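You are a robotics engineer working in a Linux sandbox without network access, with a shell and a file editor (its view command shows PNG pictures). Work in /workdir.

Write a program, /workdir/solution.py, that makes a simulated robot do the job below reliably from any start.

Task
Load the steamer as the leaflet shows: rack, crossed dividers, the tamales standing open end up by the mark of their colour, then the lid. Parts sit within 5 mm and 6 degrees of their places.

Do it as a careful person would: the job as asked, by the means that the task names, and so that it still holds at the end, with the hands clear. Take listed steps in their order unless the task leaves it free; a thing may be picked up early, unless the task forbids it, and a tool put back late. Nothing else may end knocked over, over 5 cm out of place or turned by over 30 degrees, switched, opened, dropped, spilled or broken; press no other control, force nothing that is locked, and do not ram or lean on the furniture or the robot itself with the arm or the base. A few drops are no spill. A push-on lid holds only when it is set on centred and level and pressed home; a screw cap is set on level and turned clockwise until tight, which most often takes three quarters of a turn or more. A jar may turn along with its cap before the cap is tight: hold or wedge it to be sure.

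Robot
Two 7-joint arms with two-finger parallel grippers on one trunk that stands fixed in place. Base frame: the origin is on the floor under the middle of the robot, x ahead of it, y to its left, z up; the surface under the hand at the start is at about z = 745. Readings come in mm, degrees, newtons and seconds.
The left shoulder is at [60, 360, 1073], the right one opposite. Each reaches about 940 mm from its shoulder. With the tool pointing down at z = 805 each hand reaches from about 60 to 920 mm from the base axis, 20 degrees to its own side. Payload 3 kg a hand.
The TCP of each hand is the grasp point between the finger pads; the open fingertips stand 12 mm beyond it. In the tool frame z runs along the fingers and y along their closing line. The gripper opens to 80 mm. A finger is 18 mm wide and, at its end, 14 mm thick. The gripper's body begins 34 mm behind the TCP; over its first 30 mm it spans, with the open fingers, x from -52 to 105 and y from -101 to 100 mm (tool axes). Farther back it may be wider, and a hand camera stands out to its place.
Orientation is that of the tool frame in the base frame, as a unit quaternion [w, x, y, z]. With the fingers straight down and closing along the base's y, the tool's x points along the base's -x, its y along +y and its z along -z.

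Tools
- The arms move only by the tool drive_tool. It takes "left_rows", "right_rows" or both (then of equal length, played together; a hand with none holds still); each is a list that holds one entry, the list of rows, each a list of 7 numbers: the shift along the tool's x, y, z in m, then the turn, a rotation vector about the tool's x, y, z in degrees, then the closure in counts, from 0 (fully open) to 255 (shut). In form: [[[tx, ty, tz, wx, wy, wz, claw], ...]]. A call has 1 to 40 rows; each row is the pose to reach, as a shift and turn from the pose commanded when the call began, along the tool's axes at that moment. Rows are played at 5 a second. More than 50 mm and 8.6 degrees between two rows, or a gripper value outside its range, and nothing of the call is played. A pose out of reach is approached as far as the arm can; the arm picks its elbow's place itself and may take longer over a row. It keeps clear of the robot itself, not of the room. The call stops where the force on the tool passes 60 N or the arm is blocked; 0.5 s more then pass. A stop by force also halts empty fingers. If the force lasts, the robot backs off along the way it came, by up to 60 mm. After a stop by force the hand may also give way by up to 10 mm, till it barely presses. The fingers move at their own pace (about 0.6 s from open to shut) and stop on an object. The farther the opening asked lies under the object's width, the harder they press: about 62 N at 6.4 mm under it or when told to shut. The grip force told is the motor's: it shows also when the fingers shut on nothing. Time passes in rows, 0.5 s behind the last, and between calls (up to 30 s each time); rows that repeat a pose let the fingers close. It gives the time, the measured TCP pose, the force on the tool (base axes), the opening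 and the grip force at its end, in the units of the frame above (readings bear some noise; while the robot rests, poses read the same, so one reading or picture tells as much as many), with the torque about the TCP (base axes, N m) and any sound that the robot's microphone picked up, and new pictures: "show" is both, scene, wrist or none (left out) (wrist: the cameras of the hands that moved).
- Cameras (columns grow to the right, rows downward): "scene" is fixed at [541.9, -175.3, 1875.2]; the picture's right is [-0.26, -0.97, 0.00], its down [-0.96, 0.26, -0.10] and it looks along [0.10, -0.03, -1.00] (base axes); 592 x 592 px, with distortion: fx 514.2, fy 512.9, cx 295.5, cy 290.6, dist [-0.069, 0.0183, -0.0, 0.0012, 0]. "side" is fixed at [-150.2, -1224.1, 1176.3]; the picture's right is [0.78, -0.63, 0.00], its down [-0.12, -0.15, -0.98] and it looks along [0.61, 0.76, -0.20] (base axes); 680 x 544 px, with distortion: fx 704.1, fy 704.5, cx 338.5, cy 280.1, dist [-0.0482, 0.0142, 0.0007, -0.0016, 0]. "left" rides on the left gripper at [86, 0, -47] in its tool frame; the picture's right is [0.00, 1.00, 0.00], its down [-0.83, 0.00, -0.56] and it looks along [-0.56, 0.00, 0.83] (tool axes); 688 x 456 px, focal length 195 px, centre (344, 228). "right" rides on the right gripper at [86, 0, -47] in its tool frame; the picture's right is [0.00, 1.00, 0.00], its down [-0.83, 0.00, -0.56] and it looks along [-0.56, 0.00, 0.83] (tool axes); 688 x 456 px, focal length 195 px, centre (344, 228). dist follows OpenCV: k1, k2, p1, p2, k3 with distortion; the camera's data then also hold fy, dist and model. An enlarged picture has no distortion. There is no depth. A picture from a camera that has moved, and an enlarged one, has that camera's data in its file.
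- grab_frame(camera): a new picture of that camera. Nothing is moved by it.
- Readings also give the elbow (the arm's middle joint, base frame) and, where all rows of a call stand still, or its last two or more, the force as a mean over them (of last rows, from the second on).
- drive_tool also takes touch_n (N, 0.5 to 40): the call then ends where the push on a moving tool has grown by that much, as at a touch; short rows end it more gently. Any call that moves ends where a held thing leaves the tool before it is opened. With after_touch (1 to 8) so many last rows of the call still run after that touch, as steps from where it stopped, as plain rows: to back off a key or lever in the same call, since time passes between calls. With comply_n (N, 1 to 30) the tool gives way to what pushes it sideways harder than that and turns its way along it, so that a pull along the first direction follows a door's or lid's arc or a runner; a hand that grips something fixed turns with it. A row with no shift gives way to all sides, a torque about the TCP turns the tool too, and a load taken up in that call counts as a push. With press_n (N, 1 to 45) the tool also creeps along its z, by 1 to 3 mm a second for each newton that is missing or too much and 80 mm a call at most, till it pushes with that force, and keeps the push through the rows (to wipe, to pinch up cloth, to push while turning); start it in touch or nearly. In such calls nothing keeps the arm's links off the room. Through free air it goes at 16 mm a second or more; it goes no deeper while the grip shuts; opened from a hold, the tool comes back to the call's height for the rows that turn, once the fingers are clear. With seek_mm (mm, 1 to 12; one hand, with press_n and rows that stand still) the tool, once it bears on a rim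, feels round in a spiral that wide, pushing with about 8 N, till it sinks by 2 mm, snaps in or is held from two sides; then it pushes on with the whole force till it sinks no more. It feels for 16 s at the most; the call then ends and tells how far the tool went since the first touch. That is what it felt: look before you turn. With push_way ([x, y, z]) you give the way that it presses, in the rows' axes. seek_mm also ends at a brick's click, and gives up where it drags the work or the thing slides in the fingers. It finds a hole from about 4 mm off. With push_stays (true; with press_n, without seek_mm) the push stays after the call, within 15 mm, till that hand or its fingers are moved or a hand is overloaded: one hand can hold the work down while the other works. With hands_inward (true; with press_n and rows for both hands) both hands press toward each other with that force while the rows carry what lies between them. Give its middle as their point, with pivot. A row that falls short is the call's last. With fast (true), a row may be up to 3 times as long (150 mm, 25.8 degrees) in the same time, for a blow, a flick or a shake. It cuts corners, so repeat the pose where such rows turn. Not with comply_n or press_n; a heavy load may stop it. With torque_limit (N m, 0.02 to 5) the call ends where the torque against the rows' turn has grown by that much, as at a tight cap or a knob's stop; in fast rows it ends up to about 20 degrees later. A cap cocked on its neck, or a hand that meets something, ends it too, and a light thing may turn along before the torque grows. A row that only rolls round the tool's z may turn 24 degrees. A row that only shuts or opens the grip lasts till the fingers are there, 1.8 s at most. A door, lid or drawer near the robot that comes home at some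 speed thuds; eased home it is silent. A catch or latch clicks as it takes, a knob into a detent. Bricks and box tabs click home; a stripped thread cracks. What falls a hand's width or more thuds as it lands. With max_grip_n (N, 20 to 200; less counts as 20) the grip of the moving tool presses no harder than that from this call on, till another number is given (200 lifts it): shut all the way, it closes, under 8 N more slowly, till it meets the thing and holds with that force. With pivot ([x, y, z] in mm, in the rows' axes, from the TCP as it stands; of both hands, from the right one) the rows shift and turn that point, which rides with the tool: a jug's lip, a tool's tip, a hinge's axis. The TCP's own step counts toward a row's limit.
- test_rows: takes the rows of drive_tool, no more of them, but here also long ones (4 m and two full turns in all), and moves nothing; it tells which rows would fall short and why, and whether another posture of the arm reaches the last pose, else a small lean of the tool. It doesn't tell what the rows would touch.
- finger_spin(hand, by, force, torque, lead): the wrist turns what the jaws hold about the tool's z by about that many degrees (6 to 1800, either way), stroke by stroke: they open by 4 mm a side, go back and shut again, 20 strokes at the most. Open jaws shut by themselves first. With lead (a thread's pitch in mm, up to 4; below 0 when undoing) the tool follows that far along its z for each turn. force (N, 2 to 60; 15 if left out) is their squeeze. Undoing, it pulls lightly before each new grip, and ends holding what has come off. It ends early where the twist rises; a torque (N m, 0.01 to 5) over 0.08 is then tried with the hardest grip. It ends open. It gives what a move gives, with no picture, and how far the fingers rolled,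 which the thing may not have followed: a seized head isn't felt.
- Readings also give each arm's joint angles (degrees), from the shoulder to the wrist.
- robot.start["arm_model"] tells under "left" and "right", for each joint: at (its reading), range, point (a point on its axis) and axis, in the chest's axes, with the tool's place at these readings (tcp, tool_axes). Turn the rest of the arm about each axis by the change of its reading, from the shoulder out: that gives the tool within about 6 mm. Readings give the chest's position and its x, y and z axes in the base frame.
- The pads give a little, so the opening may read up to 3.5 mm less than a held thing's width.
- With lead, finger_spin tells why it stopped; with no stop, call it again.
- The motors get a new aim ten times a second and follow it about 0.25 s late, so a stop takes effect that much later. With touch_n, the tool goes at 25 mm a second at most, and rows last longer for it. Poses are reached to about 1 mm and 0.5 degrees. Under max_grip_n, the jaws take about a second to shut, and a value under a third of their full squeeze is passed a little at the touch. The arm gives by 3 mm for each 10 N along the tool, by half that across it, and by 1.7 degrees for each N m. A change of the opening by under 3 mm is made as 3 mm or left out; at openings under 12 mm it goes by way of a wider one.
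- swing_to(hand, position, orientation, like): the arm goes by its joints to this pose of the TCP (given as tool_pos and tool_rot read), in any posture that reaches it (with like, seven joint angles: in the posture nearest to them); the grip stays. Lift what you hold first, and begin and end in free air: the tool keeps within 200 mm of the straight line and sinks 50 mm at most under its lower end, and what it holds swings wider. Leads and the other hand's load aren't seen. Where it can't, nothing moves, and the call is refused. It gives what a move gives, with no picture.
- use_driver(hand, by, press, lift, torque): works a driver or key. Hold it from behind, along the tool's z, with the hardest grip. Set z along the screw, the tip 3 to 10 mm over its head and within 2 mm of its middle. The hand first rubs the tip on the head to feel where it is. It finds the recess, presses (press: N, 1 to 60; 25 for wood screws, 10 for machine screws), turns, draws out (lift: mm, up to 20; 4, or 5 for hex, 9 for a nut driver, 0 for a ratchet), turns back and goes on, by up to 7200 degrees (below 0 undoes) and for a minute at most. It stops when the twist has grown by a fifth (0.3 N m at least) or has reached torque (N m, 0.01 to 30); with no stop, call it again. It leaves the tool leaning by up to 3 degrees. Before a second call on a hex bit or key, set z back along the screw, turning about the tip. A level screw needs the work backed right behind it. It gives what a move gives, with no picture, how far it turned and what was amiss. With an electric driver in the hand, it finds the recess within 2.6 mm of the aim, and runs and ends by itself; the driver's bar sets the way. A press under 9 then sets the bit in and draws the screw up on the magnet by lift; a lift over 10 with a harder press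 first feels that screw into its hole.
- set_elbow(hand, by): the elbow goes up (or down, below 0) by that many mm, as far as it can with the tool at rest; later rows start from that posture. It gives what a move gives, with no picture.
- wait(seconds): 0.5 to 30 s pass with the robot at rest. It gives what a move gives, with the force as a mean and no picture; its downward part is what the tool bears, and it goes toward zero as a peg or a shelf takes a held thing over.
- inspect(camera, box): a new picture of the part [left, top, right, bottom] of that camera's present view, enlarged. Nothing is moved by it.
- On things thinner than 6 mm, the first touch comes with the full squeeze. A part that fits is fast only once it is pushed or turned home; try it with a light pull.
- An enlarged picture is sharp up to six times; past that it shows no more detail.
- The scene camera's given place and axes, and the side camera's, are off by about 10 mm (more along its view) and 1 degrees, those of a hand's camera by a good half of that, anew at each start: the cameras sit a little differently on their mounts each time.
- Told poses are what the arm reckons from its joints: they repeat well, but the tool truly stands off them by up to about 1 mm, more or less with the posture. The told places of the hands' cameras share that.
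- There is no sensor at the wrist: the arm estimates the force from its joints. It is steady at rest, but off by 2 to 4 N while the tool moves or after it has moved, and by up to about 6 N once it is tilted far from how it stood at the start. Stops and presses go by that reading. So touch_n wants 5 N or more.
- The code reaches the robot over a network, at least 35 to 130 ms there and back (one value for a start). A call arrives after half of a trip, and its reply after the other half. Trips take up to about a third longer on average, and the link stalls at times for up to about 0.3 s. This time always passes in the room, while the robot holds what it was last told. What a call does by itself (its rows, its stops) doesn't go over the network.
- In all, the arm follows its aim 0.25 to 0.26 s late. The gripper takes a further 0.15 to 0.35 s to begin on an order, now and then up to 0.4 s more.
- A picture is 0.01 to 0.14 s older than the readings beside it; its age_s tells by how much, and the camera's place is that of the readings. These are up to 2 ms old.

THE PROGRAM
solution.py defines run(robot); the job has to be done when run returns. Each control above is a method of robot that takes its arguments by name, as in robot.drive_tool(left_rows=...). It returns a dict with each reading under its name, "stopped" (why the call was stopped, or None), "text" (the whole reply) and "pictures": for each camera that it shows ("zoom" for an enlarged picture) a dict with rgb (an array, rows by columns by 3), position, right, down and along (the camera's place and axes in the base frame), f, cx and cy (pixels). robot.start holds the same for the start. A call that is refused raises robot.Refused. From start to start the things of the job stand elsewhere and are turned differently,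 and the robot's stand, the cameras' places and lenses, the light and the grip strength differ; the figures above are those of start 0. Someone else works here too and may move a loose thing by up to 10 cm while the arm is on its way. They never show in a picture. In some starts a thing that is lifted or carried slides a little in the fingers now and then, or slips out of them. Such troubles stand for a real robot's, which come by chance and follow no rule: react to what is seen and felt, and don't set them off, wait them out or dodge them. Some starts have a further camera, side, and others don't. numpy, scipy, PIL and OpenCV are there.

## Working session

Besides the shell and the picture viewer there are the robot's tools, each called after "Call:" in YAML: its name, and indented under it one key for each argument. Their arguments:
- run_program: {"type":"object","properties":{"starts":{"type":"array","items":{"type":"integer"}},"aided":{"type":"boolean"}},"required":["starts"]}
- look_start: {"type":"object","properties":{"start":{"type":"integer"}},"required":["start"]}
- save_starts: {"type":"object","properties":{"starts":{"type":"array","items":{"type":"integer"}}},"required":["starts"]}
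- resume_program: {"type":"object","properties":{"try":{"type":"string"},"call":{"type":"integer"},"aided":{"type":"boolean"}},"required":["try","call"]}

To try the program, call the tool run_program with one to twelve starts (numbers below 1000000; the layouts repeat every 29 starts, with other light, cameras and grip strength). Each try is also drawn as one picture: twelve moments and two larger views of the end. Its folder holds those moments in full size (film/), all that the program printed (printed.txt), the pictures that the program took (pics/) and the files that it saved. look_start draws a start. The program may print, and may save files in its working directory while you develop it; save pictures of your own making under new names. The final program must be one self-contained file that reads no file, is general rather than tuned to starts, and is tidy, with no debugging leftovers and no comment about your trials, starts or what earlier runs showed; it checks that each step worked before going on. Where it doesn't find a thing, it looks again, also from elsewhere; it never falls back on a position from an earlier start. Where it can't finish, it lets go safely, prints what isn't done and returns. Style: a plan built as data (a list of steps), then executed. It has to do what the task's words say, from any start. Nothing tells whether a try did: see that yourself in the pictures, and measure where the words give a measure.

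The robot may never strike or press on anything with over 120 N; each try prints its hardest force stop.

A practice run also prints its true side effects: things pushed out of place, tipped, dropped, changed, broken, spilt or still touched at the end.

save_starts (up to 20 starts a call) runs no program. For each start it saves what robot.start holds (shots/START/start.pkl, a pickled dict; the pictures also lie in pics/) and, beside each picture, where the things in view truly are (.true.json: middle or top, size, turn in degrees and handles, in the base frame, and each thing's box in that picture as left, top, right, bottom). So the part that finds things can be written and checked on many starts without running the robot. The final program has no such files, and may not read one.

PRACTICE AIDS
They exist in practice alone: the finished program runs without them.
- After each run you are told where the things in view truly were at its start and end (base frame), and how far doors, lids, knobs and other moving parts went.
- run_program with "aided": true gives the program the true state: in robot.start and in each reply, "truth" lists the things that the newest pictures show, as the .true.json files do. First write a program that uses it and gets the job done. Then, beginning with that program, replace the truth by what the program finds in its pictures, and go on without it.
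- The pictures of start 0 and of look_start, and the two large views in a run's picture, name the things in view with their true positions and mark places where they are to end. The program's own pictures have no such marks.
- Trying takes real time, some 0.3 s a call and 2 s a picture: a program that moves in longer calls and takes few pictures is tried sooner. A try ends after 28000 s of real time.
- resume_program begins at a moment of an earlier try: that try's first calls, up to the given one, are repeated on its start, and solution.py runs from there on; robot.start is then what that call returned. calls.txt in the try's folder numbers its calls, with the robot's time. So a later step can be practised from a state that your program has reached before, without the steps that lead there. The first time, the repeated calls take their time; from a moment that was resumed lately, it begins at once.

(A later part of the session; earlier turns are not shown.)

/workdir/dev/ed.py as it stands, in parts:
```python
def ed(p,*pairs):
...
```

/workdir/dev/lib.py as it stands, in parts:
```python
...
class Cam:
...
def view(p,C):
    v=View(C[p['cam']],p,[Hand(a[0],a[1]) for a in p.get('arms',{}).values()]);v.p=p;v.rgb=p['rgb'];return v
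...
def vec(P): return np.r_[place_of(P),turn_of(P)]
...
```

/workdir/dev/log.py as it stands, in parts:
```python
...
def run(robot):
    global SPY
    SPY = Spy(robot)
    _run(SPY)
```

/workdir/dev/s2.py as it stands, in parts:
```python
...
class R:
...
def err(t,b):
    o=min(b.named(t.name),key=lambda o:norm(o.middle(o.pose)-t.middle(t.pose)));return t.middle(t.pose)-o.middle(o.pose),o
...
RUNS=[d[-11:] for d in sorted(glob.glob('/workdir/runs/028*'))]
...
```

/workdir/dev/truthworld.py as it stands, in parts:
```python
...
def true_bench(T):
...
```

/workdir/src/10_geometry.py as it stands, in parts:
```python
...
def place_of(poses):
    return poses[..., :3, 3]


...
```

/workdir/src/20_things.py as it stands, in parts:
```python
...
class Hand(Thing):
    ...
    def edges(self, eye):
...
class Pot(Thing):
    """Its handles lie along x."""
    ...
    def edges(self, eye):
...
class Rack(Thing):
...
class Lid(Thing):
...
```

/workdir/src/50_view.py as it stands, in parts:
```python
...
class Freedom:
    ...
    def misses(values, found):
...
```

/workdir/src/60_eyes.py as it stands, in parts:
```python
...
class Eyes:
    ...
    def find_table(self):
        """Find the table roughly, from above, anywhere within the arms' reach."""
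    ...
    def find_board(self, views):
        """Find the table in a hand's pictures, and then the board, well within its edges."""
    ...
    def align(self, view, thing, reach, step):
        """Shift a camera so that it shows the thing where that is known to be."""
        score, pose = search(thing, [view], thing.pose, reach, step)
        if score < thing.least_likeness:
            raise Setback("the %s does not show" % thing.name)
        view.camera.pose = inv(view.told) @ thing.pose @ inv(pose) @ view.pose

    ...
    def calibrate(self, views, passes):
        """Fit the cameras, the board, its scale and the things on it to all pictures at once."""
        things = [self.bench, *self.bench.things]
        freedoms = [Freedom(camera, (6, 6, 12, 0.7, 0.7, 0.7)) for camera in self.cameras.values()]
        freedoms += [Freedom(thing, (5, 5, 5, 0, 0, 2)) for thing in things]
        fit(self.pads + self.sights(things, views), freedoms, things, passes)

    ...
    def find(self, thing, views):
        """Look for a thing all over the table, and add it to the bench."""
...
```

```bash
cd /workdir; cat src/50_view.py src/60_eyes.py
```

```text
# ---------------------------------------------------------------------------
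# Pictures, and how the things' edges are fitted to them
# ---------------------------------------------------------------------------

class View:
    """A picture in shades, with the pose of its camera and the hands that may hide things."""

    def __init__(self, camera, picture, hands=()):
        self.camera, self.hands = camera, hands
        self.told = shift(*picture["position"])
        axes = np.transpose([picture["right"], picture["down"], picture["along"]])
        self.told[:3, :3] = Rotation.from_matrix(axes).as_matrix()
        self.focal = np.array([picture["f"], picture.get("fy", picture["f"])])
        self.centre = np.array([picture["cx"], picture["cy"]]) - 0.5
        self.shades = shades_of(np.asarray(picture["rgb"], np.float32))
        self.size = np.array(self.shades.shape[1::-1])
        self.slopes = {}

    @property
    def pose(self):
        return self.told @ self.camera.pose

    @pose.setter
    def pose(self, pose):
        self.told = pose @ inv(self.camera.pose)

    def project(self, points, pose=None):
        own = apply(inv(self.pose if pose is None else pose), points)
        return own[..., :2] / np.maximum(own[..., 2:], 5) * self.focal + self.centre

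    def sample(self, image, pixels):
        """The image's values at the pixels, interpolated; zero outside it."""
        count = pixels[..., 0].size
        rows = np.resize(pixels.astype(np.float32), (count // 1024 + 1, 1024, 2))
        values = cv2.remap(image, rows, None, cv2.INTER_LINEAR)
        return values.reshape(-1, 3)[:count].reshape(*pixels.shape[:-1], 3)

    def visible_edges(self, thing, others=()):
        """The thing's edges that lie in the picture and that nothing hides."""
        eye = place_of(self.pose)
        edges = thing.edges(apply(inv(thing.pose), eye) / thing.scale)
        points = apply(thing.pose, thing.scale * edges[:, 0])
        shown = np.all(abs(self.project(points) - self.size / 2) < self.size / 2 - 3, axis=1)
        lengths = np.minimum(np.arange(4, 640, 4), norm(eye - points, axis=1)[:, None] - 30)
        rays = points[:, None] + unit(eye - points)[:, None] * lengths[..., None]
        for other in [*others, *self.hands]:
            if other is not thing:
                close = norm(rays - other.middle(other.pose), axis=-1) < other.extent
                shown[np.nonzero(close)[0][other.distance(rays[close]) < 0.5]] = False
        return edges[shown]

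    def trace(self, edges, poses, scale):
        """Where edges lie in the picture at each pose, and their inward directions there."""
        own = inv(self.pose) @ poses
        points, along, inward = (edges[:, part] @ own[..., :3, :3].swapaxes(-1, -2) for part in range(3))
        points = scale * points + own[..., None, :3, 3]
        flat = points[..., :2] / np.maximum(points[..., 2:], 5)
        along, inward = (way[..., :2] - flat * way[..., 2:] for way in (along, inward))
        normals = unit(along)[..., ::-1] * [1, -1]
        return flat * self.focal + self.centre, normals * np.sign(dot(normals, inward))[..., None]

    def steps(self, pixels, normals, shades, blur):
        """How strong, and how clear (-1 to 1), the expected steps in shade are at the pixels."""
        blur = 2 ** (max(round(2 * np.log2(blur)), 0) / 2)
        if blur not in self.slopes:
            smooth = cv2.GaussianBlur(self.shades, (0, 0), blur)
            self.slopes[blur] = smooth, np.gradient(smooth * np.float32(2.5 * blur), axis=(1, 0))
        smooth, slopes = self.slopes[blur]
        right, down = (self.sample(slope, pixels) for slope in slopes)
        normals = normals.astype(np.float32)
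        across = right * normals[..., :1] + down * normals[..., 1:]
        along = right * normals[..., 1:] - down * normals[..., :1]
        size, stray = np.sqrt(dot(across, across)), np.sqrt(dot(along, along))
        strength = np.where(shades.any(axis=-1), dot(across, shades), size - stray)
        clear = strength / (size + stray + 0.15)
        spot = ~normals.reshape(-1, len(shades), 2).any(axis=(0, 2))
        if spot.any():
            off = (self.sample(smooth, pixels[..., spot, :]) - self.camera.cast - shades[spot]) * (0, 2.5, 2)
            clear[..., spot] = np.maximum(1 - dot(off, off), 0) - 0.3
        return strength, clear

    def pixels_per_mm(self, thing):
        depths = apply(inv(self.pose), thing.hull())[:, 2]
        return self.focal[0] / max(np.percentile(depths, 30), 60)


class Camera:
    def __init__(self, robot, name, arms):
        self.robot, self.name, self.arms = robot, name, arms
        self.pose = np.eye(4)  # where it truly is, seen from where it is said to be
        self.cast = np.zeros(3)  # the shade in which it shows grey things
        self.whole = View(self, robot.start["pictures"][name])
        self.mount = inv(self.carrier()) @ self.whole.told

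    def carrier(self):
        return self.arms[self.name].pose if self.name in self.arms else np.eye(4)

    def look_at(self, points):
        """A picture, enlarged as far as it still holds the points."""
        size = self.whole.size
        pixels = np.clip(self.whole.project(points, self.carrier() @ self.mount @ self.pose), 0, size)
        half = np.clip(np.max(np.ptp(pixels, axis=0) / size), 1 / 6, 0.98) * size / 2
        middle = np.clip((pixels.min(axis=0) + pixels.max(axis=0)) / 2, half, size - half)
        corners = np.r_[middle - half, middle + half].astype(int).tolist()
        picture = self.robot.inspect(camera=self.name, box=corners)["pictures"]["zoom"]
        return View(self, picture, [Hand(arm.pose, arm.width) for arm in self.arms.values()])

    def look(self, *things, margin=15):
        return self.look_at(np.concatenate([thing.hull(margin) for thing in things]))


def nudges(offsets):
    """The poses for rows of three shifts and three turns."""
    poses = np.tile(np.eye(4), (len(offsets), 1, 1))
    poses[:, :3, :3] = Rotation.from_rotvec(offsets[:, 3:], degrees=True).as_matrix()
    poses[:, :3, 3] = offsets[:, :3]
    return poses


def likeness(thing, sights, poses, blur):
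    """How clearly the thing's edges show at each pose, -1 to 1, with a blur in mm."""
    total = np.zeros(len(poses))
    for view, edges in sights:
        if isinstance(thing, Tamal):  # its edges were drawn for the side that faces the camera
            eye = view.pose[:, 3]
            spins = heading((inv(poses) @ eye).T) - heading(inv(thing.pose) @ eye)
            poses = poses @ nudges(np.outer(spins, (0, 0, 0, 0, 0, 1)))
        for first in range(0, len(poses), 1000) if len(edges) else ():
            traced = view.trace(edges, poses[first:first + 1000], thing.scale)
            _, clear = view.steps(*traced, edges[:, 3], max(blur, thing.roughness) * view.pixels_per_mm(thing))
            total[first:first + 1000] += clear.sum(axis=1)
    return total / (sum(len(edges) for _, edges in sights) + 5)


def search(thing, views, frame, reach, step, others=()):
    """The likeness and pose of the best match within reach (three shifts and turns of a frame)."""
    sights = [(view, view.visible_edges(thing, others)) for view in views]
    steps = step * np.repeat([1, np.degrees(1.5 / thing.extent)], 3)
    offsets = steps * grid(*(np.arange(-count, count + 1) for count in np.round(reach / steps)))
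    around = grid(*((-1, 0, 1) if free else (0,) for free in reach))
    for finer in (1, 2, 4):
        poses = frame @ nudges(offsets) @ inv(frame) @ thing.pose
        scores = likeness(thing, sights, poses, 0.6 * step / finer)
        best = np.argsort(0.015 * norm(offsets / np.maximum(reach, 1), axis=1) - scores)[:12]
        offsets = (offsets[best, None] + around * steps / finer / 2).reshape(-1, 6)
    return scores[best[0]], poses[best[0]]


def snap(thing, view, edges, within):
    """The pixels at which edges truly show, near where they should; their normals and weights."""
    pixels, normals = view.trace(edges, thing.pose, thing.scale)
    within = max(max(within, 2.5 * thing.roughness) * view.pixels_per_mm(thing), 2)
    offsets = np.linspace(-within, within, 21)
    strength, clear = view.steps(pixels + offsets[:, None, None] * normals, normals, edges[:, 3], within / 4)
    before, here, after = strength[:-2], strength[1:-1], strength[2:]
    peaks = (here > before) & (here >= after)
    merit = peaks * np.maximum(clear[1:-1] - 0.25, 0) * (1 - 0.5 * (offsets[1:-1, None] / within) ** 2)
    best = np.argmax(merit * np.sqrt(abs(here)), axis=0), np.arange(len(edges))
    crest = np.maximum(strength - 0.7 * here[best], 0) * (abs(np.arange(-1, 20)[:, None] - best[0]) < 7)
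    found = offsets @ crest / np.maximum(crest.sum(axis=0), 1e-9)
    return pixels + found[:, None] * normals, normals * merit[best][:, None] / (within / 8)


class Freedom:
    """How far the pose of a thing, camera or view may be off: three shifts and turns of a frame."""

    def __init__(self, owner, spread, frame=None):
        self.owner, self.spread, self.expected = owner, spread, owner.pose
        self.frame = owner.pose if frame is None else frame

    def offset(self):
        nudge = inv(self.frame) @ self.owner.pose @ inv(self.expected) @ self.frame
        return np.r_[place_of(nudge), turn_of(nudge)]

    def move(self, nudge):
        self.owner.pose = self.frame @ nudge @ inv(self.frame) @ self.expected


def fit(sights, freedoms, scaled=(), passes=(3.0, 1.5, 1.0)):
    """Adjust poses, and the common scale of some things, until edges lie where they show."""
    scale = scaled[0].scale if scaled else 1
    spreads = np.r_[np.ravel([freedom.spread for freedom in freedoms]), 0.03 * bool(scaled)]
    loose = spreads > 0
    values = np.r_[np.ravel([freedom.offset() for freedom in freedoms]), 0][loose] / spreads[loose]

    def misses(values, found):
        offsets = spreads.copy()
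        offsets[loose] *= values
        for freedom, nudge in zip(freedoms, nudges(offsets[:-1].reshape(-1, 6))):
            freedom.move(nudge)
        for thing in scaled:
            thing.scale = scale + offsets[-1]
        off = np.concatenate([dot(view.project(apply(thing.pose, thing.scale * edges[:, 0])) - pixels, weights)
                              for (thing, view, edges), (pixels, weights) in zip(sights, found)])
        return np.r_[np.sign(off) * np.sqrt(np.log1p(off ** 2)) / 2, values]

    for within in passes if sights else ():
        found = [snap(*sight, within) for sight in sights]
        values = least_squares(misses, values, args=[found], max_nfev=20, ftol=1e-4).x
        misses(values, found)


# ---------------------------------------------------------------------------
# Finding and measuring the things
# ---------------------------------------------------------------------------

def first(entry):
    return entry[0]


class Eyes:
    def __init__(self, robot, arms):
        self.arms = arms
        self.cameras = {name: Camera(robot, name, arms) for name in ("scene", *arms)}
        self.bench = self.overview = None
        self.pads = []  # sights of the finger pads, which tie the hands' cameras to the hands

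    def sights(self, things, views):
        found = [(thing, view, view.visible_edges(thing, self.bench.things))
                 for thing in things for view in views]
        return [sight for sight in found if len(sight[2])]

    def look(self, arm, *things, margin=20):
        return [self.cameras[arm.side].look(*things, margin=margin)]

    def look_across(self, *things, margin=20):
        """Pictures by the hands that are parked."""
        return [self.cameras[side].look(*things, margin=margin)
                for side, arm in self.arms.items() if arm.parked]

    def look_down(self):
        halves = [grid((-280, 110), ys, (0, 100)) for ys in ((-20, 460), (-460, 20))]
        return [self.cameras["scene"].look_at(apply(self.bench.pose, half)) for half in halves]

    # -- The table, the board and the cameras' true poses

    def find_table(self):
        """Find the table roughly, from above, anywhere within the arms' reach."""
        self.overview = self.cameras["scene"].look_at(grid((480, 1020), (-800, 550), [WORK_HEIGHT]))
        table = Table("table", shift(800, -100, WORK_HEIGHT + 10), 1.0)
        score, table.pose = search(table, [self.overview], table.pose, (160, 330, 0, 0, 0, 14), 10)
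        if score < table.least_likeness:
            raise Setback("the table does not show")
        self.bench = Bench(table, 1.05)

    def find_board(self, views):
        """Find the table in a hand's pictures, and then the board, well within its edges."""
        bench, table = self.bench, self.bench.table
        _, table.pose = search(table, views, table.pose, (60, 60, 18, 0, 0, 3), 6)
        self.fit_table(views)
        self.align(self.overview, table, (60, 60, 30, 0, 0, 3), 6)
        found = []
        for scale in np.arange(0.93, 1.13, 0.015):
            board = Bench(table, scale)
            score, pose = search(board, [*views, self.overview], table.pose, (16, 24, 8, 0, 0, 1), 4)
            corners = apply(inv(table.pose) @ pose, scale * grid(*board.board[:2], [-100]))
            found.append((score * (box(*table.top)(corners).max() < -12), scale, pose))
        _, bench.scale, bench.pose = max(found, key=first)

    def fit_table(self, views):
        table = self.bench.table
        fit(self.sights([table], views), [Freedom(table, (8, 8, 5, 0, 0, 1))], passes=(10, 6))

    def align(self, view, thing, reach, step):
        """Shift a camera so that it shows the thing where that is known to be."""
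        score, pose = search(thing, [view], thing.pose, reach, step)
        if score < thing.least_likeness:
            raise Setback("the %s does not show" % thing.name)
        view.camera.pose = inv(view.told) @ thing.pose @ inv(pose) @ view.pose

    def find_pads(self, arm):
        view, = self.look(arm, Hand(arm.pose, arm.width), margin=14)
        hand = min(view.hands, key=lambda one: gap(one.pose, arm.pose))
        self.align(view, hand, (22, 22, 22, 0, 0, 0), 2)
        self.pads.append((hand, view, hand.edges(None)))

    def calibrate(self, views, passes):
        """Fit the cameras, the board, its scale and the things on it to all pictures at once."""
        things = [self.bench, *self.bench.things]
        freedoms = [Freedom(camera, (6, 6, 12, 0.7, 0.7, 0.7)) for camera in self.cameras.values()]
        freedoms += [Freedom(thing, (5, 5, 5, 0, 0, 2)) for thing in things]
        fit(self.pads + self.sights(things, views), freedoms, things, passes)

    def balance(self, views):
        """Take each camera's colour cast from the pot's bare rim."""
        pot = self.bench.pot
        rim = apply(pot.pose, pot.scale * ring(84.5, 151, range(0, 360, 5)))
        for camera in self.cameras.values():
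            shades = np.concatenate([view.sample(view.shades, view.project(rim))
                                     for view in views if view.camera is camera])
            camera.cast = np.median(shades[shades[:, 0] > 0], axis=0) - (0, 0.02, 0.09)

    def find_all(self, views):
        bench = self.bench
        for part in (Pot("pot", None, bench.scale), Rack("rack", None, bench.scale),
                     Lid("lid", None, bench.scale)):
            self.find(part, views)
        self.calibrate(views, (4, 2, 1.2))
        self.fit_table(views)
        self.balance(views)
        for name in bench.slots:
            self.find(Divider(name, None, bench.scale), views)
        for colour in 3 * list(Pot.marks):
            self.find(Tamal(colour, None, bench.scale), views)

    # -- Things that may be anywhere

    def find(self, thing, views):
        """Look for a thing all over the table, and add it to the bench."""
        bench = self.bench
        if isinstance(thing, Divider):
            stand = bench.at(0, bench.slots[thing.name])
            guesses = [stand @ shift(along) for along in (0, -14, 14, -28, 28)]
        else:
            guesses = self.guesses(thing, views, [shift()], 4, 4)
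        if isinstance(thing, Pot):
            guesses = [guess @ turn(z=yaw) for guess in guesses[:1] for yaw in range(0, 360, 12)]
        score = self.best_of(thing, views, guesses)
        if isinstance(thing, Tamal) and score < 0.33:
            leans = [shift(z=15 * np.sin(np.radians(lean))) @ turn(z=yaw) @ turn(y=lean)
                     for yaw, lean in grid(range(0, 360, 20), (20, 38, 55, 72, 90))]
            self.best_of(thing, views, [thing.pose, *self.guesses(thing, views, leans, 11, 8)])
            score = self.match(thing, views, thing.play())
        if score < thing.least_likeness:
            raise Setback("the %s does not show" % thing.name)
        self.measure(thing, views)
        bench.things.append(thing)

    def guesses(self, thing, views, turns, step, count):
        """The likeliest poses of a thing that rests somewhere, turned in one of these ways."""
        bench = self.bench
        places = bench.ground(apply(bench.pose, grid(range(-275, 110, step), range(-440, 440, step), [0])))
        poses = (nudges(np.c_[places, 0 * places])[:, None] @ np.array(turns)).reshape(-1, 4, 4)
        middles = place_of(poses) + poses[:, :3, 2] * thing.scale * thing.height / 2
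        for other in bench.things:
            vacant = other.distance(middles) > 10
            poses, middles = poses[vacant], middles[vacant]
        thing.pose = shift(*places.mean(axis=0))
        sights = [(view, thing.edges(place_of(view.pose) - places.mean(axis=0))) for view in views]
        scores = likeness(thing, sights, poses, 1.3 + 0.3 * step)
        guesses = []
        for _ in range(count):
            best = np.argmax(scores)
            scores[(gap(poses, poses[best]) < 20) & (norm(middles - middles[best], axis=1) < 20)] = -1
            guesses.append(poses[best])
        return guesses

    def best_of(self, thing, views, guesses):
        found = []
        for thing.pose in guesses:
            found.append(search(thing, self.near(thing, views), thing.frame, thing.play(), 4, self.bench.things))
        _, thing.pose = max(found, key=first)
        return self.match(thing, views, thing.play())

    # -- Things whose poses are roughly known

    def near(self, thing, views):
        return [view for view in views if view.pixels_per_mm(thing) > 0.45]

    def match(self, thing, views, reach, frame=None):
        """Move a thing to where it matches the pictures best, within reach; tell its likeness."""
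        frame = thing.frame if frame is None else frame
        found = [(*search(thing, self.near(thing, views), frame, reach, 2.5, self.bench.things), thing.stretch)
                 for thing.stretch in thing.stretches]
        score, thing.pose, thing.stretch = max(found, key=first)
        return score

    def locate(self, thing, views, reach=None, frame=None):
        """Make sure that a thing shows near its expected pose; tell how far that may be off."""
        reach = thing.play() if reach is None else reach
        freedom = Freedom(thing, np.divide(reach, 4) + (0.5, 0.5, 0.5, 0.2, 0.2, 0.2),
                          thing.frame if frame is None else frame)
        if self.match(thing, views, reach, frame) < thing.least_likeness:
            thing.pose = freedom.expected
            raise Setback("the %s is not where it should be" % thing.name)
        return freedom

    def measure(self, thing, views, reach=None):
        freedom = self.locate(thing, views, reach)
        fit(self.sights([thing], views), [freedom])
        self.bench.follow_pot()

    def measure_held(self, arm, *around):
        """See how the held thing sits in the fingers, and where the things round it are."""
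        thing = arm.held
        own, across = self.look(arm, thing, *around), self.look_across(thing, *around)
        freedoms = [self.locate(thing, own + across, thing.slip, arm.pose)]
        freedoms += [self.locate(other, own + across) for other in around]
        freedoms += [Freedom(view, (1.5, 1.5, 0, 0, 0, 0.1)) for view in across]
        fit(self.sights([thing, *around], own + across), freedoms)
        arm.hold = inv(thing.pose) @ arm.pose
        self.bench.follow_pot()
```

```bash
cd /workdir; cat src/80_job.py; cat dev/log.py dev/truthworld.py dev/s2.py dev/lib.py dev/x1.py dev/ed.py
```

```text
# ---------------------------------------------------------------------------
# The job
# ---------------------------------------------------------------------------

ATTEMPTS = 3  # at each step

Step = namedtuple("Step", "words action details")


class Job:
    def __init__(self, robot):
        self.arms = {side: Arm(robot, side) for side in SHOULDERS}
        self.eyes = Eyes(robot, self.arms)
        self.bench = None

    def park(self, arm):
        """Hold the hand in front of its shoulder, its camera facing the pot."""
        if not arm.parked:
            place = SHOULDERS[arm.side] * [1, 1.05, 1] + [290, 0, 15]
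            yaw = heading(place_of(self.bench.pot.pose) - place)
            arm.travel(self.bench, tool_pose(place, 0.8 * yaw, -15))
            arm.parked = True

    def use(self, side):
        for other in self.arms.values():
            if other.side != side:
                self.park(other)
        return self.arms[side]

    def survey(self):
        self.bench = self.eyes.survey(self)

    def slide_pot(self):
        bench, pot = self.bench, self.bench.pot
        goal = loading_spot(bench)
        if gap(pot.pose, goal) < 6:
            return
        side, pick = best_slide(bench, goal)
        arm = self.use(side)
        self.approach(arm, pot, pick, 3.5)
        arm.grip(pot.squeeze)
        if not 1.5 < arm.width < 7:
            raise Setback("the fingers missed the pot's rim")
        way = (place_of(goal) - place_of(pot.pose)) * [1, 1, 0]
        arm.go(shift(*way) @ arm.aim, pace=8, touch_n=28)
        pot.pose = shift(*way) @ pot.pose
        arm.release()
        arm.go(raised(arm.aim, 75), pace=20)
        self.eyes.measure(pot, [self.eyes.look(arm, pot)])
        if gap(pot.pose, goal) > 10:
            raise Setback("the pot did not follow")

    def approach(self, arm, thing, pick, width):
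        """Bring the open fingers round a thing, by what the hand's camera shows of it."""
        hold = inv(thing.pose) @ pick
        arm.rise(self.bench)
        arm.open_to(width + APPROACH_PLAY)
        arm.travel(self.bench, raised(pick, 60))
        views = []
        for height in (22, 0):
            views.append(self.eyes.look(arm, thing))
            self.eyes.measure(thing, views)
            if gap(thing.pose @ hold, pick) > 8:
                raise Setback("the %s is not where it was" % thing.name)
            arm.go(raised(thing.pose @ hold, height), pace=12, touch_n=8)
        self.eyes.measure(thing, views + [self.eyes.look(arm, thing)])
        arm.settle(thing.pose @ hold, touch_n=8)

    def take(self, thing, move):
        arm = self.use(move.side)
        self.approach(arm, thing, move.pick, move.grasp.width)
        hold = inv(thing.pose) @ arm.pose
        arm.grip(thing.squeeze)
        if abs(arm.width - move.grasp.width) > min(4, 0.6 * move.grasp.width):
            raise Setback("the fingers missed the %s" % thing.name)
        arm.held, arm.hold, thing.seat = thing, hold, None
        arm.go(raised(arm.aim, 35), pace=10)
        self.eyes.measure_held(arm)
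        return arm

    def release_pose(self, arm, target, falls):
        """The pose in which the held thing is let go, over its target."""
        grasp = Grasp(arm.hold, arm.width, 0)
        cost, _, tool = best_release(self.bench, arm.side, arm.held, [(target, 0.0, falls)], grasp)
        if cost == np.inf:
            raise Setback("the %s cannot be set down as it is held" % arm.held.name)
        return tool @ inv(arm.hold)

    def set_aside(self, arm, target):
        thing = arm.held
        release = self.release_pose(arm, target, (1.0, 3.0))
        arm.travel(self.bench, raised(release, 40) @ arm.hold)
        self.eyes.measure_held(arm)
        arm.settle(raised(release, 35) @ arm.hold)
        arm.try_go(release @ arm.hold, pace=5, touch_n=6)
        arm.release()
        arm.go(raised(arm.aim, 50), pace=15)
        self.eyes.measure(thing, [self.eyes.look(arm, thing)])

    def set_in(self, arm, seat):
        bench, pot, thing = self.bench, self.bench.pot, arm.held
        for _ in range(3):
            before = pot.pose
            release = inv(pot.pose) @ self.release_pose(arm, pot.pose @ seat, thing.falls)
            entry = raised(release, pot.scale * (pot.height + 8) - release[2, 3])
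            over = raised(pot.pose @ entry @ arm.hold, 14)
            if thing.radius > 60 and not isinstance(thing, Divider):
                beside = np.array([over @ shift(y=y) for y in (-190, 190)])
                beside = np.concatenate([shift(-back) @ beside for back in (0, 40, 80, 120)])
                arm.travel(bench, beside[np.argmax(room_at(bench, arm.side, beside, 30, [thing]) > 1.5)])
                self.eyes.measure_held(arm, pot)
            arm.travel(bench, over)
            self.eyes.measure_held(arm, pot)
            if gap(before, pot.pose) < 4:
                break
        arm.settle(pot.pose @ entry @ arm.hold)
        self.eyes.measure_held(arm, pot)
        arm.try_go(pot.pose @ release @ arm.hold, pace=7, touch_n=6)
        self.eyes.measure_held(arm, pot)
        if thing.pose[2, 3] > (pot.pose @ release)[2, 3] + 4:
            print("stuck", thing.pose[2, 3] - (pot.pose @ release)[2, 3])
        arm.release()
        thing.pose = moved_to(thing.pose, place_of(pot.pose @ seat))
        arm.go(raised(arm.aim, 60), pace=15)
        self.eyes.measure(thing, [self.eyes.look(arm, pot)])
        thing.seat = seat

    def load(self, name, seat):
        """Bring a thing of that name to its seat in the pot, taking it anew where needed."""
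        bench = self.bench
        for _ in range(4):
            place = bench.pot.pose @ seat
            loose = [thing for thing in bench.named(name) if thing.seat is None]
            thing = min(loose, key=lambda one: best_moves(
                bench, one, [one.pose], [(place, 0.0, one.falls)])[0].cost)
            move = next_move(bench, thing, place)
            if move.cost == np.inf:
                raise GiveUp("no grasp brings the %s to its place" % name)
            arm = self.take(thing, move)
            if np.allclose(move.target, place):
                return self.set_in(arm, seat)
            self.set_aside(arm, move.target)

    def recover(self):
        for arm in self.arms.values():
            if not arm.parked:
                if arm.held and arm.width > 1:
                    raise GiveUp("still held")
                if arm.opening == 0:
                    arm.release()
                self.park(arm)
        self.eyes.look_again(self)

    def do(self, step):
        for attempt in range(ATTEMPTS):
            try:
                if attempt:
                    self.recover()
                return step.action(self, *step.details)
            except Setback as setback:
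                print("%s: %s" % (step.words, setback))
        raise GiveUp("it failed %d times" % ATTEMPTS)


def make_plan(pot):
    parts = pot.part_seats()
    plan = [Step("slide the pot within reach", Job.slide_pot, ())]
    for name in ("rack", "lower divider", "upper divider"):
        plan.append(Step("put in the " + name, Job.load, (name, parts[name])))
    for colour in pot.marks:
        for number, seat in enumerate(pot.tamal_seats(colour), 1):
            plan.append(Step("stand %s tamal %d" % (colour, number), Job.load, (colour + " tamal", seat)))
    plan.append(Step("put on the lid", Job.load, ("lid", parts["lid"])))
    return plan


def run(robot):
    job = Job(robot)
    job.survey()
    for step in make_plan(job.bench.pot):
        try:
            job.do(step)
        except GiveUp as why:
            print("not done:", step.words, why)
            return
    job.recover()


# ---- development logging ----
import pickle, sys, time
LOG = open('log.txt', 'w')
np.set_printoptions(precision=1, suppress=True, linewidth=220)
def note(*a):
    print(*a, file=LOG, flush=True)
class Spy:
    def __init__(s, robot):
        s.robot = robot; s.start = dict(robot.start); s.start['pictures'] = {c: robot.start['pictures'].get(c) or robot.grab_frame(camera=c)['pictures'][c] for c in ('scene', 'left', 'right')}; s.Refused = robot.Refused; s.n = 0; s.job = None; s.focus = None
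    def __getattr__(s, name):
        def call(**kw):
            r = getattr(s.robot, name)(**kw); s.n += 1; s.last = r
            f = sys._getframe(1); st = []
            while f: st.append(f.f_code.co_name); f = f.f_back
            st = [x for x in st[:st.index('_run') if '_run' in st else None] if x not in ('drive', 'try_go', 'go', 'do', 'load', 'look_at', 'look', 'whole', 'run', '<module>', '_app', '_run_code', '_run_module_as_main')][:3]
            if name in ('inspect', 'grab_frame'):
                p = dict(r['pictures']['zoom' if name == 'inspect' else kw['camera']]); rgb = p.pop('rgb'); j = s.job
                p.update(cam=kw['camera'], truth=r.get('truth'), stack=st, png=cv2.imencode('.png', rgb)[1])
                if j:
                    p['arms'] = {k: (a.pose, a.width, a.held and j.bench.things.index(a.held), a.hold) for k, a in j.arms.items()}
                    p['corr'] = {k: c.pose for k, c in j.eyes.cameras.items()}
                    if j.bench: p['bench'] = (j.bench.pose, j.bench.scale, [(t.name, t.pose, t.seat) for t in j.bench.things]); p['focus'] = getattr(s, 'focus', None)
                pickle.dump(p, open('p%04d.pkl' % s.n, 'wb')); note(s.n, name, kw['camera'], *st)
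            else:
                side = kw.get('hand') or ('left' if 'left_rows' in kw else 'right')
                extra = [l[:110] for l in r['text'].split('\n') if l.strip() and not l.startswith(('left_', 'right_', 'chest', 'time_s', 'truth')) and 'joints allow' not in l and 'stops so' not in l]
                note(s.n, r['time_s'], side[0], *st, np.array(r[side + '_tool_pos']), 'F', np.array(r[side + '_wrist_force']), 'w', r[side + '_gripper_width'], 'q', np.round(r[side + '_joint angles']).astype(int), *extra)
                if r['stopped'] or any('ound' in e or 'thud' in e for e in extra): print('  !', s.n, side, *st, np.array(r[side + '_wrist_force']), [e[:50] for e in extra][:2])
            return r
        return call
_job_init = Job.__init__
def _init(self, robot):
    _job_init(self, robot); robot.job = self
Job.__init__ = _init
_approach = Job.approach
def _app(self, arm, thing, *a):
    SPY.focus = self.bench.things.index(thing); note('== approach', thing.name, arm.side, 'lean', round(180 - lean_of(a[0])))
    return _approach(self, arm, thing, *a)
Job.approach = _app
_run = run
def run(robot):
    global SPY
    SPY = Spy(robot)
    _run(SPY)


def true_pose(t, bench):
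    c = np.array(t['centre'], float); h = t['size'][2] if t['tilt'] < 12 else max(t['size'])
    if 'tamal' in t['name']: h = 103 * bench.scale
    yaw = t['yaw'] + (90 if 'pot' in t['name'] else 0)
    if 'tamal' in t['name'] and t['tilt'] > 12:
        return moved_to(bench.pose, c) @ turn(x=-t['tilt']) @ shift(z=-h / 2)
    return shift(*c) @ turn(z=yaw) @ shift(z=-h / 2)


def true_bench(T):
    D = sorted([t for t in T if 'divider' in t['name']], key=lambda t: t['name'])
    lo, up = [np.array(t['centre']) for t in D]
    O = (lo + up) / 2; k = np.mean([D[0]['size'][0] / 162] + [max(t['size']) / 233.3 for t in T if 'pot' in t['name']])
    O[2] = np.mean([t['centre'][2] - k * h / 2 for t in T for n, h in (('pot', 150), ('rack', 52), ('divider', 93)) if n in t['name']] + [D[0]['foot_top_z'][0]])
    b = Bench(Table('table', shift(*O) @ turn(z=heading(lo - up) - 90), 1.0), k)
    for t in T:
        n = t['name'].replace('steamer ', '')
        b.things.append(Tamal(n.split()[0], true_pose(t, b), k) if 'tamal' in n else {'pot': Pot, 'rack': Rack}.get(n, Divider)(n, true_pose(t, b), k))
    b.things.append(Lid('lid', b.at(-4, -262), k))
    return b
from lib import *
class R:
    def __init__(s,run):
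        s.P=list(recs(run));s.start=pickle.load(open(f'/workdir/shots/{int(run[9:])%29}/start.pkl','rb'))
    def inspect(s,camera,box): return {'pictures':{'zoom':s.P[0]}}
def err(t,b):
    o=min(b.named(t.name),key=lambda o:norm(o.middle(o.pose)-t.middle(t.pose)));return t.middle(t.pose)-o.middle(o.pose),o
def one(run):
    t0=time.time();r=R(run);E=Eyes(r,{});E.cameras.update(left=Cam('left'),right=Cam('right'));tb=true_bench(r.P[0]['truth']);out=[run[9:]]
    E.find_table();b=E.bench;V=[view(p,E.cameras) for p in r.P];views=[]
    for i in (1,5):
        v=V[i+3];h=v.hands[i==1];E.align(v,h,(20,20,20,0,0,0),2);E.pads.append((h,v,h.edges(0)));views+=V[i:i+3]
        if i==1: E.find_board(views)
        E.calibrate(views+V[:1],(8,5,3))
    views+=V[9:11]
    try: E.find_all(views)
    except Setback as e: out.append(str(e))
    out.append('%.0fs'%(time.time()-t0));S=[];es=[]
    for t in b.things:
        e,o=err(t,tb);P=t.pose;sc=E.match(t,views,(1,1,0,0,0,0));t.pose=P
        if 'tamal' in t.name and lean_of(o.pose)<3 and lean_of(P)<3 and norm(e)<3: S.append(sc);es.append(e)
        elif 'tamal' in t.name or 'div' in t.name: out.append(f'{t.name[:3]} {sc:.2f} {e.round(1)} {lean_of(P):.0f}/{lean_of(o.pose):.0f}')
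    out.append(f'min {min(S):.2f} med {np.median(S):.2f} err {np.mean(es,0).round(1)} {np.std(es,0).round(1)} cast {E.cameras["left"].cast[1:]}')
    for v in V[11:13]:
        f=Freedom(v,(3,3,0,0,0,.1));fit(E.sights([b.pot],[v]),[f]);out.append(str(f.offset()[:2].round(1)))
    pickle.dump(({k:(c.pose,c.cast) for k,c in E.cameras.items()},b.pose,b.scale,[t.pose for t in b.things]),open(f'/workdir/runs/{run}/cal.pk','wb'))
    return ' '.join(out)
RUNS=[d[-11:] for d in sorted(glob.glob('/workdir/runs/028*'))]
if __name__=='__main__':
    from multiprocessing import Pool
    for r in Pool(2).imap(one,['028_start'+a for a in sys.argv[1:]] or RUNS): print(r,flush=True)
import glob,sys
sys.path.insert(0,'/workdir/dev')
for _f in sorted(glob.glob('/workdir/src/*.py'))+['/workdir/dev/truthworld.py']: exec(compile(open(_f).read(),_f,'exec'))
import pickle,time
np.set_printoptions(precision=2,suppress=True,linewidth=200)
def old(s,n,corr=np.eye(4)):
    p=pickle.load(open(f'/workdir/runs/011_start{s}/{n}.pkl','rb'));return View(p['cam'],p,corr)
def oldbench(s): return true_bench(pickle.load(open(f'/workdir/runs/011_start{s}/truth.pkl','rb')))
def dots(im,uv,c=(255,0,0),r=1):
    for u in np.reshape(uv,(-1,2)):
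        if np.all(abs(u)<5000):
            if r: cv2.circle(im,tuple(np.round(u*16).astype(int).tolist()),int(16*r),c,-1,cv2.LINE_AA,4)
            elif 0<=u[0]<im.shape[1]-1 and 0<=u[1]<im.shape[0]-1: im[round(u[1]),round(u[0])]=c
    return im
def sheet(name,ims,cols,w=None):
    if w: ims=[cv2.resize(i,(w,round(w*i.shape[0]/i.shape[1])),interpolation=cv2.INTER_AREA if w<i.shape[1] else cv2.INTER_CUBIC) for i in ims]
    H=max(i.shape[0] for i in ims);W=max(i.shape[1] for i in ims);o=np.zeros((H*-(-len(ims)//cols),W*cols,3),np.uint8)
    for n,i in enumerate(ims): o[n//cols*H:,n%cols*W:][:i.shape[0],:i.shape[1]]=i if i.ndim==3 else i[...,None]
    cv2.imwrite(f'/workdir/v/{name}.png',o[...,::-1])
def label(im,t): cv2.putText(im,str(t),(3,16),0,.55,(0,0,0),3);cv2.putText(im,str(t),(3,16),0,.55,(255,255,255),1);return im
def rec(run,n):
    p=pickle.load(open(f'/workdir/runs/{run}/p{n:04d}.pkl','rb'));p['rgb']=cv2.imdecode(p['png'],1);p['n']=n;return p
def recs(run):
    for f in sorted(glob.glob(f'/workdir/runs/{run}/p[0-9]*.pkl')): yield rec(run,int(f[-8:-4]))
class Cam:
    def __init__(s,name=''): s.pose=np.eye(4);s.name=name;s.cast=np.zeros(3)
def cams(): return {n:Cam(n) for n in('scene','left','right')}
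def view(p,C):
    v=View(C[p['cam']],p,[Hand(a[0],a[1]) for a in p.get('arms',{}).values()]);v.p=p;v.rgb=p['rgb'];return v
def draw(v,sights,within=None,z=1):
    im=cv2.resize(v.rgb,None,fx=z,fy=z,interpolation=cv2.INTER_CUBIC)
    for t,w,e in sights:
        if w is v and len(e):
            dots(im,(v.trace(e,t.pose,t.scale)[0]+.5)*z-.5,(0,255,255))
            if within:
                px,wt=snap(t,v,e,within);dots(im,(px[norm(wt,axis=1)>0]+.5)*z-.5,(255,0,255))
    return im
def vec(P): return np.r_[place_of(P),turn_of(P)]
def calcams(run):
    C=cams()
    for k,p in pickle.load(open('/workdir/dev/cal.pkl','rb'))[run].items(): C[k].pose=p
    return C

class Eyes:
    def __init__(self, robot, arms):
        self.cameras = {n: Camera(robot, n, arms) for n in ('scene', 'left', 'right')}
def _run(robot):
    job = Job(robot); C = job.eyes.cameras
    for arm in job.arms.values():
        back = arm.aim[0, 3] - 330
        arm.go(shift(-back, -0.12 * back * np.sign(SHOULDERS[arm.side][1]), max(1080 - arm.aim[2, 3], 0)) @ arm.aim)
    C['scene'].look_at(grid((480, 1020), (-800, 550), [750]))
    job.bench = b = true_bench(robot.last['truth'])
    for side, sg in (('right', -1), ('left', 1)):
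        arm = job.use(side)
        for x, y, z, yaw in ((-210, 90, 260, 0), (-100, 235, 250, 0), (-270, 270, 250, 0)):
            c = np.array([tool_pose(place_of(b.at(x - d, sg * y, z)), yaw) for d in range(0, 200, 15)])
            arm.travel(b, c[np.argmax(room_at(b, side, c, 80) > 2)]); C[side].look(b, margin=150)
        C[side].look(Hand(arm.pose, 80), margin=14)
    job.park(arm)
    for y in (220, -220): C['scene'].look_at(apply(b.pose, grid((-280, 110), (y - 240, y + 240), (0, 100))))
    for side in job.arms: C[side].look(b.pot, margin=100)
def ed(p,*pairs):
    p='/workdir/'+p;s=open(p).read()
    for a,b in zip(pairs[::2],pairs[1::2]):
        if isinstance(a,tuple):
            i=s.index(a[0]);j=s.index(a[1],i+1) if a[1] else len(s);s=s[:i]+b+s[j:]
        else:
            assert s.count(a)>=1,('missing',a);s=s.replace(a,b)
    open(p,'w').write(s)
```

```bash
cd /workdir/dev; export OMP_NUM_THREADS=1; cat > s5.py <<'E'
from s2 import *
def one(run):
    t0=time.time();r=R(run);E=Eyes(r,{});E.cameras.update(left=Cam('left'),right=Cam('right'));tb=true_bench(r.P[0]['truth']);out=[run[9:]]
    E.find_table();b=E.bench;V=[view(p,E.cameras) for p in r.P];views=[]
    def rep(w): out.append(f'\n  {w} {time.time()-t0:.0f}s {(place_of(b.pose)-place_of(tb.pose)).round(1)} k {b.scale/tb.scale:.3f} R {vec(E.cameras["right"].pose).round(1)} S {vec(E.cameras["scene"].pose).round(1)}')
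    for i in (1,5):
        v=V[i+3];h=v.hands[i==1];E.align(v,h,(20,20,20,0,0,0),2);E.pads.append((h,v,h.edges(0)));views+=V[i:i+3]
        if i==1: E.find_board(views);rep('board')
        E.calibrate(views+V[:1],(8,5,3));rep('cal')
    views+=V[9:11]
    for part in (Pot("pot", None, b.scale), Rack("rack", None, b.scale), Lid("lid", None, b.scale)):
        E.find(part, views)
    rep('found');out.append(str([err(t,tb)[0].round(1) for t in b.things]))
    E.calibrate(views,(4,2,1.2));rep('cal');out.append(str([err(t,tb)[0].round(1) for t in b.things]))
    return ' '.join(out)
if __name__=='__main__':
    from multiprocessing import Pool
    for r in Pool(2).imap(one,['028_start'+a for a in sys.argv[1:]] or RUNS): print(r,flush=True)
E
timeout 500 python3 s5.py 29 36
```

```text
29 
  board 4s [-0.6 -0.5  3.9] k 0.991 R [-2.5 -0.4  1.5 -0.  -0.   0. ] S [ 31.7  -8.3 -13.5  -0.   -0.   -0. ] 
  cal 4s [-0.6 -0.5  3.9] k 0.991 R [-2.5 -0.4  1.5  0.  -0.  -0. ] S [ 31.7  -8.3 -13.5   0.    0.   -0. ] 
  cal 4s [-0.6 -0.5  3.9] k 0.991 R [-2.5 -0.4  1.5  0.  -0.  -0. ] S [ 31.7  -8.3 -13.5   0.    0.   -0. ] 
  found 15s [-0.6 -0.5  3.9] k 0.991 R [-2.5 -0.4  1.5  0.  -0.  -0. ] S [ 31.7  -8.3 -13.5   0.    0.   -0. ] [array([-0.9, -2.5,  3.8]), array([-2.6, -2.3,  2.4]), array([0. , 1.6, 3.3])] 
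  cal 15s [-0.6 -0.5  3.9] k 0.991 R [-2.5 -0.4  1.5  0.  -0.   0. ] S [ 31.7  -8.3 -13.5   0.   -0.   -0. ] [array([-0.9, -2.5,  3.8]), array([-2.6, -2.3,  2.4]), array([0. , 1.6, 3.3])]
36 
  board 4s [-5.9 -6.9  7.6] k 0.988 R [-1.   5.9  2.8 -0.   0.   0. ] S [ -2.9   5.4 -16.5   0.    0.1   0.3] 
  cal 4s [-5.9 -6.9  7.6] k 0.988 R [-1.   5.9  2.8 -0.   0.   0. ] S [ -2.9   5.4 -16.5   0.    0.1   0.3] 
  cal 4s [-5.9 -6.9  7.6] k 0.988 R [-1.   5.9  2.8 -0.   0.   0. ] S [ -2.9   5.4 -16.5   0.    0.1   0.3] 
  found 15s [-5.9 -6.9  7.6] k 0.988 R [-1.   5.9  2.8 -0.   0.   0. ] S [ -2.9   5.4 -16.5   0.    0.1   0.3] [array([-4.2, -7.8,  7.2]), array([-3. ,  1.9,  7. ]), array([-8.9, -4.7,  7.3])] 
  cal 15s [-5.9 -6.9  7.6] k 0.988 R [-1.   5.9  2.8 -0.  -0.   0. ] S [ -2.9   5.4 -16.5   0.    0.1   0.3] [array([-4.2, -7.8,  7.2]), array([-3. ,  1.9,  7. ]), array([-8.9, -4.7,  7.3])]
```

```bash
cd /workdir/dev; export OMP_NUM_THREADS=1; python3 - <<'E'
from ed import ed
ed('src/50_view.py','''        values = least_squares(misses, values, args=[found], max_nfev=20, ftol=1e-4).x
''','''        values += least_squares(lambda step: misses(values + step, found), 0 * values, max_nfev=20, ftol=1e-4).x
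''')
E
timeout 550 python3 s5.py | grep -v -e board -e found | awk 'NR%4==1||NR%4==0'
```

```text
29 
  cal 15s [-0.5  0.4  1.4] k 0.997 R [-2.3  0.   0.6  0.5 -0.   0.2] S [  8.7  -8.7 -18.5   0.1   0.9  -0.1] [array([0. , 0.7, 0.6]), array([-0.5,  1.1, -0.1]), array([-0. ,  1.1,  0.1])]
30 
  cal 15s [0.3 0.  0.5] k 0.998 R [ 5.1  1.   7.   0.2 -0.2 -0.1] S [  4.4  -4.4 -14.9   0.4   0.2  -0.8] [array([-0.2,  0. , -0.8]), array([-0.4, -0. , -0.3]), array([0.5, 0.9, 0.3])]
36 
  cal 15s [-0.5  1.5 -0.5] k 1.003 R [-3.1  6.1  3.4 -0.1  1.  -0.2] S [ -8.7  -0.7 -21.7  -0.5   0.   -0.7] [array([-0.5, -0.6,  0.2]), array([-0.8,  0.7, -0.5]), array([-0.7,  1.2, -0.6])]
39 
  cal 15s [ 0.5 -0.3 -0. ] k 1.002 R [ -2.8   1.3 -13.3   0.1   0.4  -0.4] S [ 0.3 -4.4  9.5  0.6  0.9 -1.4] [array([-0.6,  0.3,  0.5]), array([0.2, 0.4, 0.1]), array([ 0.5, -0.4,  0.2])]
45 
  cal 15s [0.1 0.1 1. ] k 0.998 R [ 4.9  6.5 -6.6  0.   0.5 -0. ] S [  0.6  -2.6 -15.6  -0.3   0.5  -0.2] [array([-0.8,  1.2, -0. ]), array([0.1, 0.4, 0.8]), array([0.8, 1.3, 0.8])]
47 
  cal 16s [-0.  -0.7  0.7] k 1.000 R [  0.8   4.6 -21.7  -0.6  -0.1  -0.2] S [-1.3  2.3 10.  -0.2  0.3 -0.6] [array([-0.6, -0.1,  0.3]), array([ 0.2, -0.8,  1.1]), array([-0.1, -0.6,  0.6])]
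48 
  cal 15s [ 1.5 -0.2  0.5] k 0.998 R [ 2.2  4.6 -2.3 -0.4 -0.2  0.4] S [ 0.8 -5.8 -4.5 -0.1 -0.1 -0.2] [array([-0.1,  1. ,  0.3]), array([0.7, 0.7, 0.1]), array([2.1, 0.7, 0.9])]
50 
  cal 15s [ 0.2 -0.8  1.2] k 1.000 R [-4.   4.8 -5.7  0.3  0.6  0.3] S [11.8  2.9 -0.9  0.  -0.4 -0.1] [array([0., 0., 1.]), array([ 0.1, -0.2,  1.1]), array([ 0.3, -0.5,  1.3])]
51 
  cal 15s [0.2 0.4 0.3] k 1.000 R [-0.2  7.8 15.8  0.6  0.7  0. ] S [-0.5 -5.2  1.4 -0.1  0.6  0.7] [array([ 0.4, -0.4, -1.1]), array([0.5, 0.9, 0.3]), array([ 0.6,  0.4, -0.9])]
52 
  cal 15s [ 0.3 -1.4 -0. ] k 0.999 R [-3.8  4.1 -1.8  0.4 -0.   0.1] S [-1.9 -2.  -5.5  0.5 -0.1 -0. ] [array([-0.7, -1.8, -0.2]), array([ 0.4, -0.5, -1.2]), array([ 0.1, -0.4,  0.2])]
53 
  cal 14s [0.1 1.  1.4] k 0.999 R [-1.7  1.3 -3.6 -0.3 -0.7  0.6] S [  6.7   0.7 -14.9   0.3  -0.3  -0.2] [array([-0.4,  0.5,  0.4]), array([-0.6,  0.5,  1.3]), array([0.2, 1.2, 0.9])]
57 
  cal 15s [-1.   0.2  0.4] k 0.999 R [ 3.5 -4.8 -2.   0.1  0.4 -0.1] S [ -4.4   2.4 -14.1  -0.6   0.3   0.6] [array([-1.9,  0. , -1.3]), array([-1.1,  0.3, -0.1]), array([-0.8,  0.6, -0.7])]
```

```bash
cd /workdir/dev; export OMP_NUM_THREADS=1; (timeout 500 python3 -c "
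import cProfile,pstats,s2
cProfile.run('print(s2.one(\"028_start29\"))','/tmp/p1');pstats.Stats('/tmp/p1').sort_stats('cumtime').print_stats(22)" | cut -c1-400 | grep -v '^$' & timeout 500 python3 s2.py 53; wait)
```

```text
29 40s low 0.40 [0.2 1.3 1.7] 0/0 upp 0.40 [ 0.3 -0.3  1.4] 0/0 min 0.36 med 0.41 err [-0.6  0.7  1.4] [0.3 0.5 0.4] cast [0.22 0.18] [-0.8  2.3] [-0.8  0.6]
Mon Jan  4 06:52:11 2027    /tmp/p1
         12373485 function calls (12373090 primitive calls) in 44.623 seconds
   Ordered by: cumulative time
   List reduced from 562 to 22 due to restriction <22>
   ncalls  tottime  percall  cumtime  percall filename:lineno(function)
        1    0.000    0.000   44.623   44.623 {built-in method builtins.exec}
        1    0.007    0.007   44.623   44.623 <string>:1(<module>)
        1    0.001    0.001   44.615   44.615 /workdir/dev/s2.py:8(one)
        1    0.000    0.000   36.325   36.325 /workdir/src/60_eyes.py:93(find_all)
       17    0.000    0.000   35.678    2.099 /workdir/src/60_eyes.py:108(find)
     1053    0.299    0.000   28.372    0.027 /workdir/src/50_view.py:122(likeness)
      346    0.056    0.000   23.566    0.068 /workdir/src/50_view.py:137(search)
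       15    0.057    0.004   18.457    1.230 /workdir/src/60_eyes.py:129(guesses)
     9740    5.985    0.001   13.742    0.001 /workdir/src/50_view.py:54(trace)
     2871    1.926    0.001   13.669    0.005 /workdir/src/50_view.py:40(visible_edges)
       51    0.001    0.000   13.046    0.256 /workdir/src/60_eyes.py:160(match)
     9740    3.085    0.000   12.158    0.001 /workdir/src/50_view.py:64(steps)
       17    0.001    0.000   11.867    0.698 /workdir/src/60_eyes.py:148(best_of)
   392502    8.959    0.000    8.959    0.000 {method 'reduce' of 'numpy.ufunc' objects}
    33573    0.153    0.000    6.217    0.000 /workdir/src/20_things.py:34(distance)
       17    0.000    0.000    5.353    0.315 /workdir/src/60_eyes.py:178(measure)
   116674    0.142    0.000    4.528    0.000 /workdir/src/10_geometry.py:56(dot)
   116674    4.304    0.000    4.304    0.000 {built-in method numpy._core._multiarray_umath.c_einsum}
       17    0.000    0.000    4.257    0.250 /workdir/src/60_eyes.py:168(locate)
   100549    0.412    0.000    4.229    0.000 /workdir/src/10_geometry.py:84(signed_distance)
53 140s low 0.43 [0.2 1.3 1.3] 0/0 upp 0.35 [-0.1  1.9  1.5] 0/0 pin 0.28 [0.2 1.1 3.5] 49/53 min 0.32 med 0.39 err [0.  0.4 2.2] [0.2 0.3 0.3] cast [-0.07 -0.04] [-0.3  1.1] [ 0.9 -0.1]
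```

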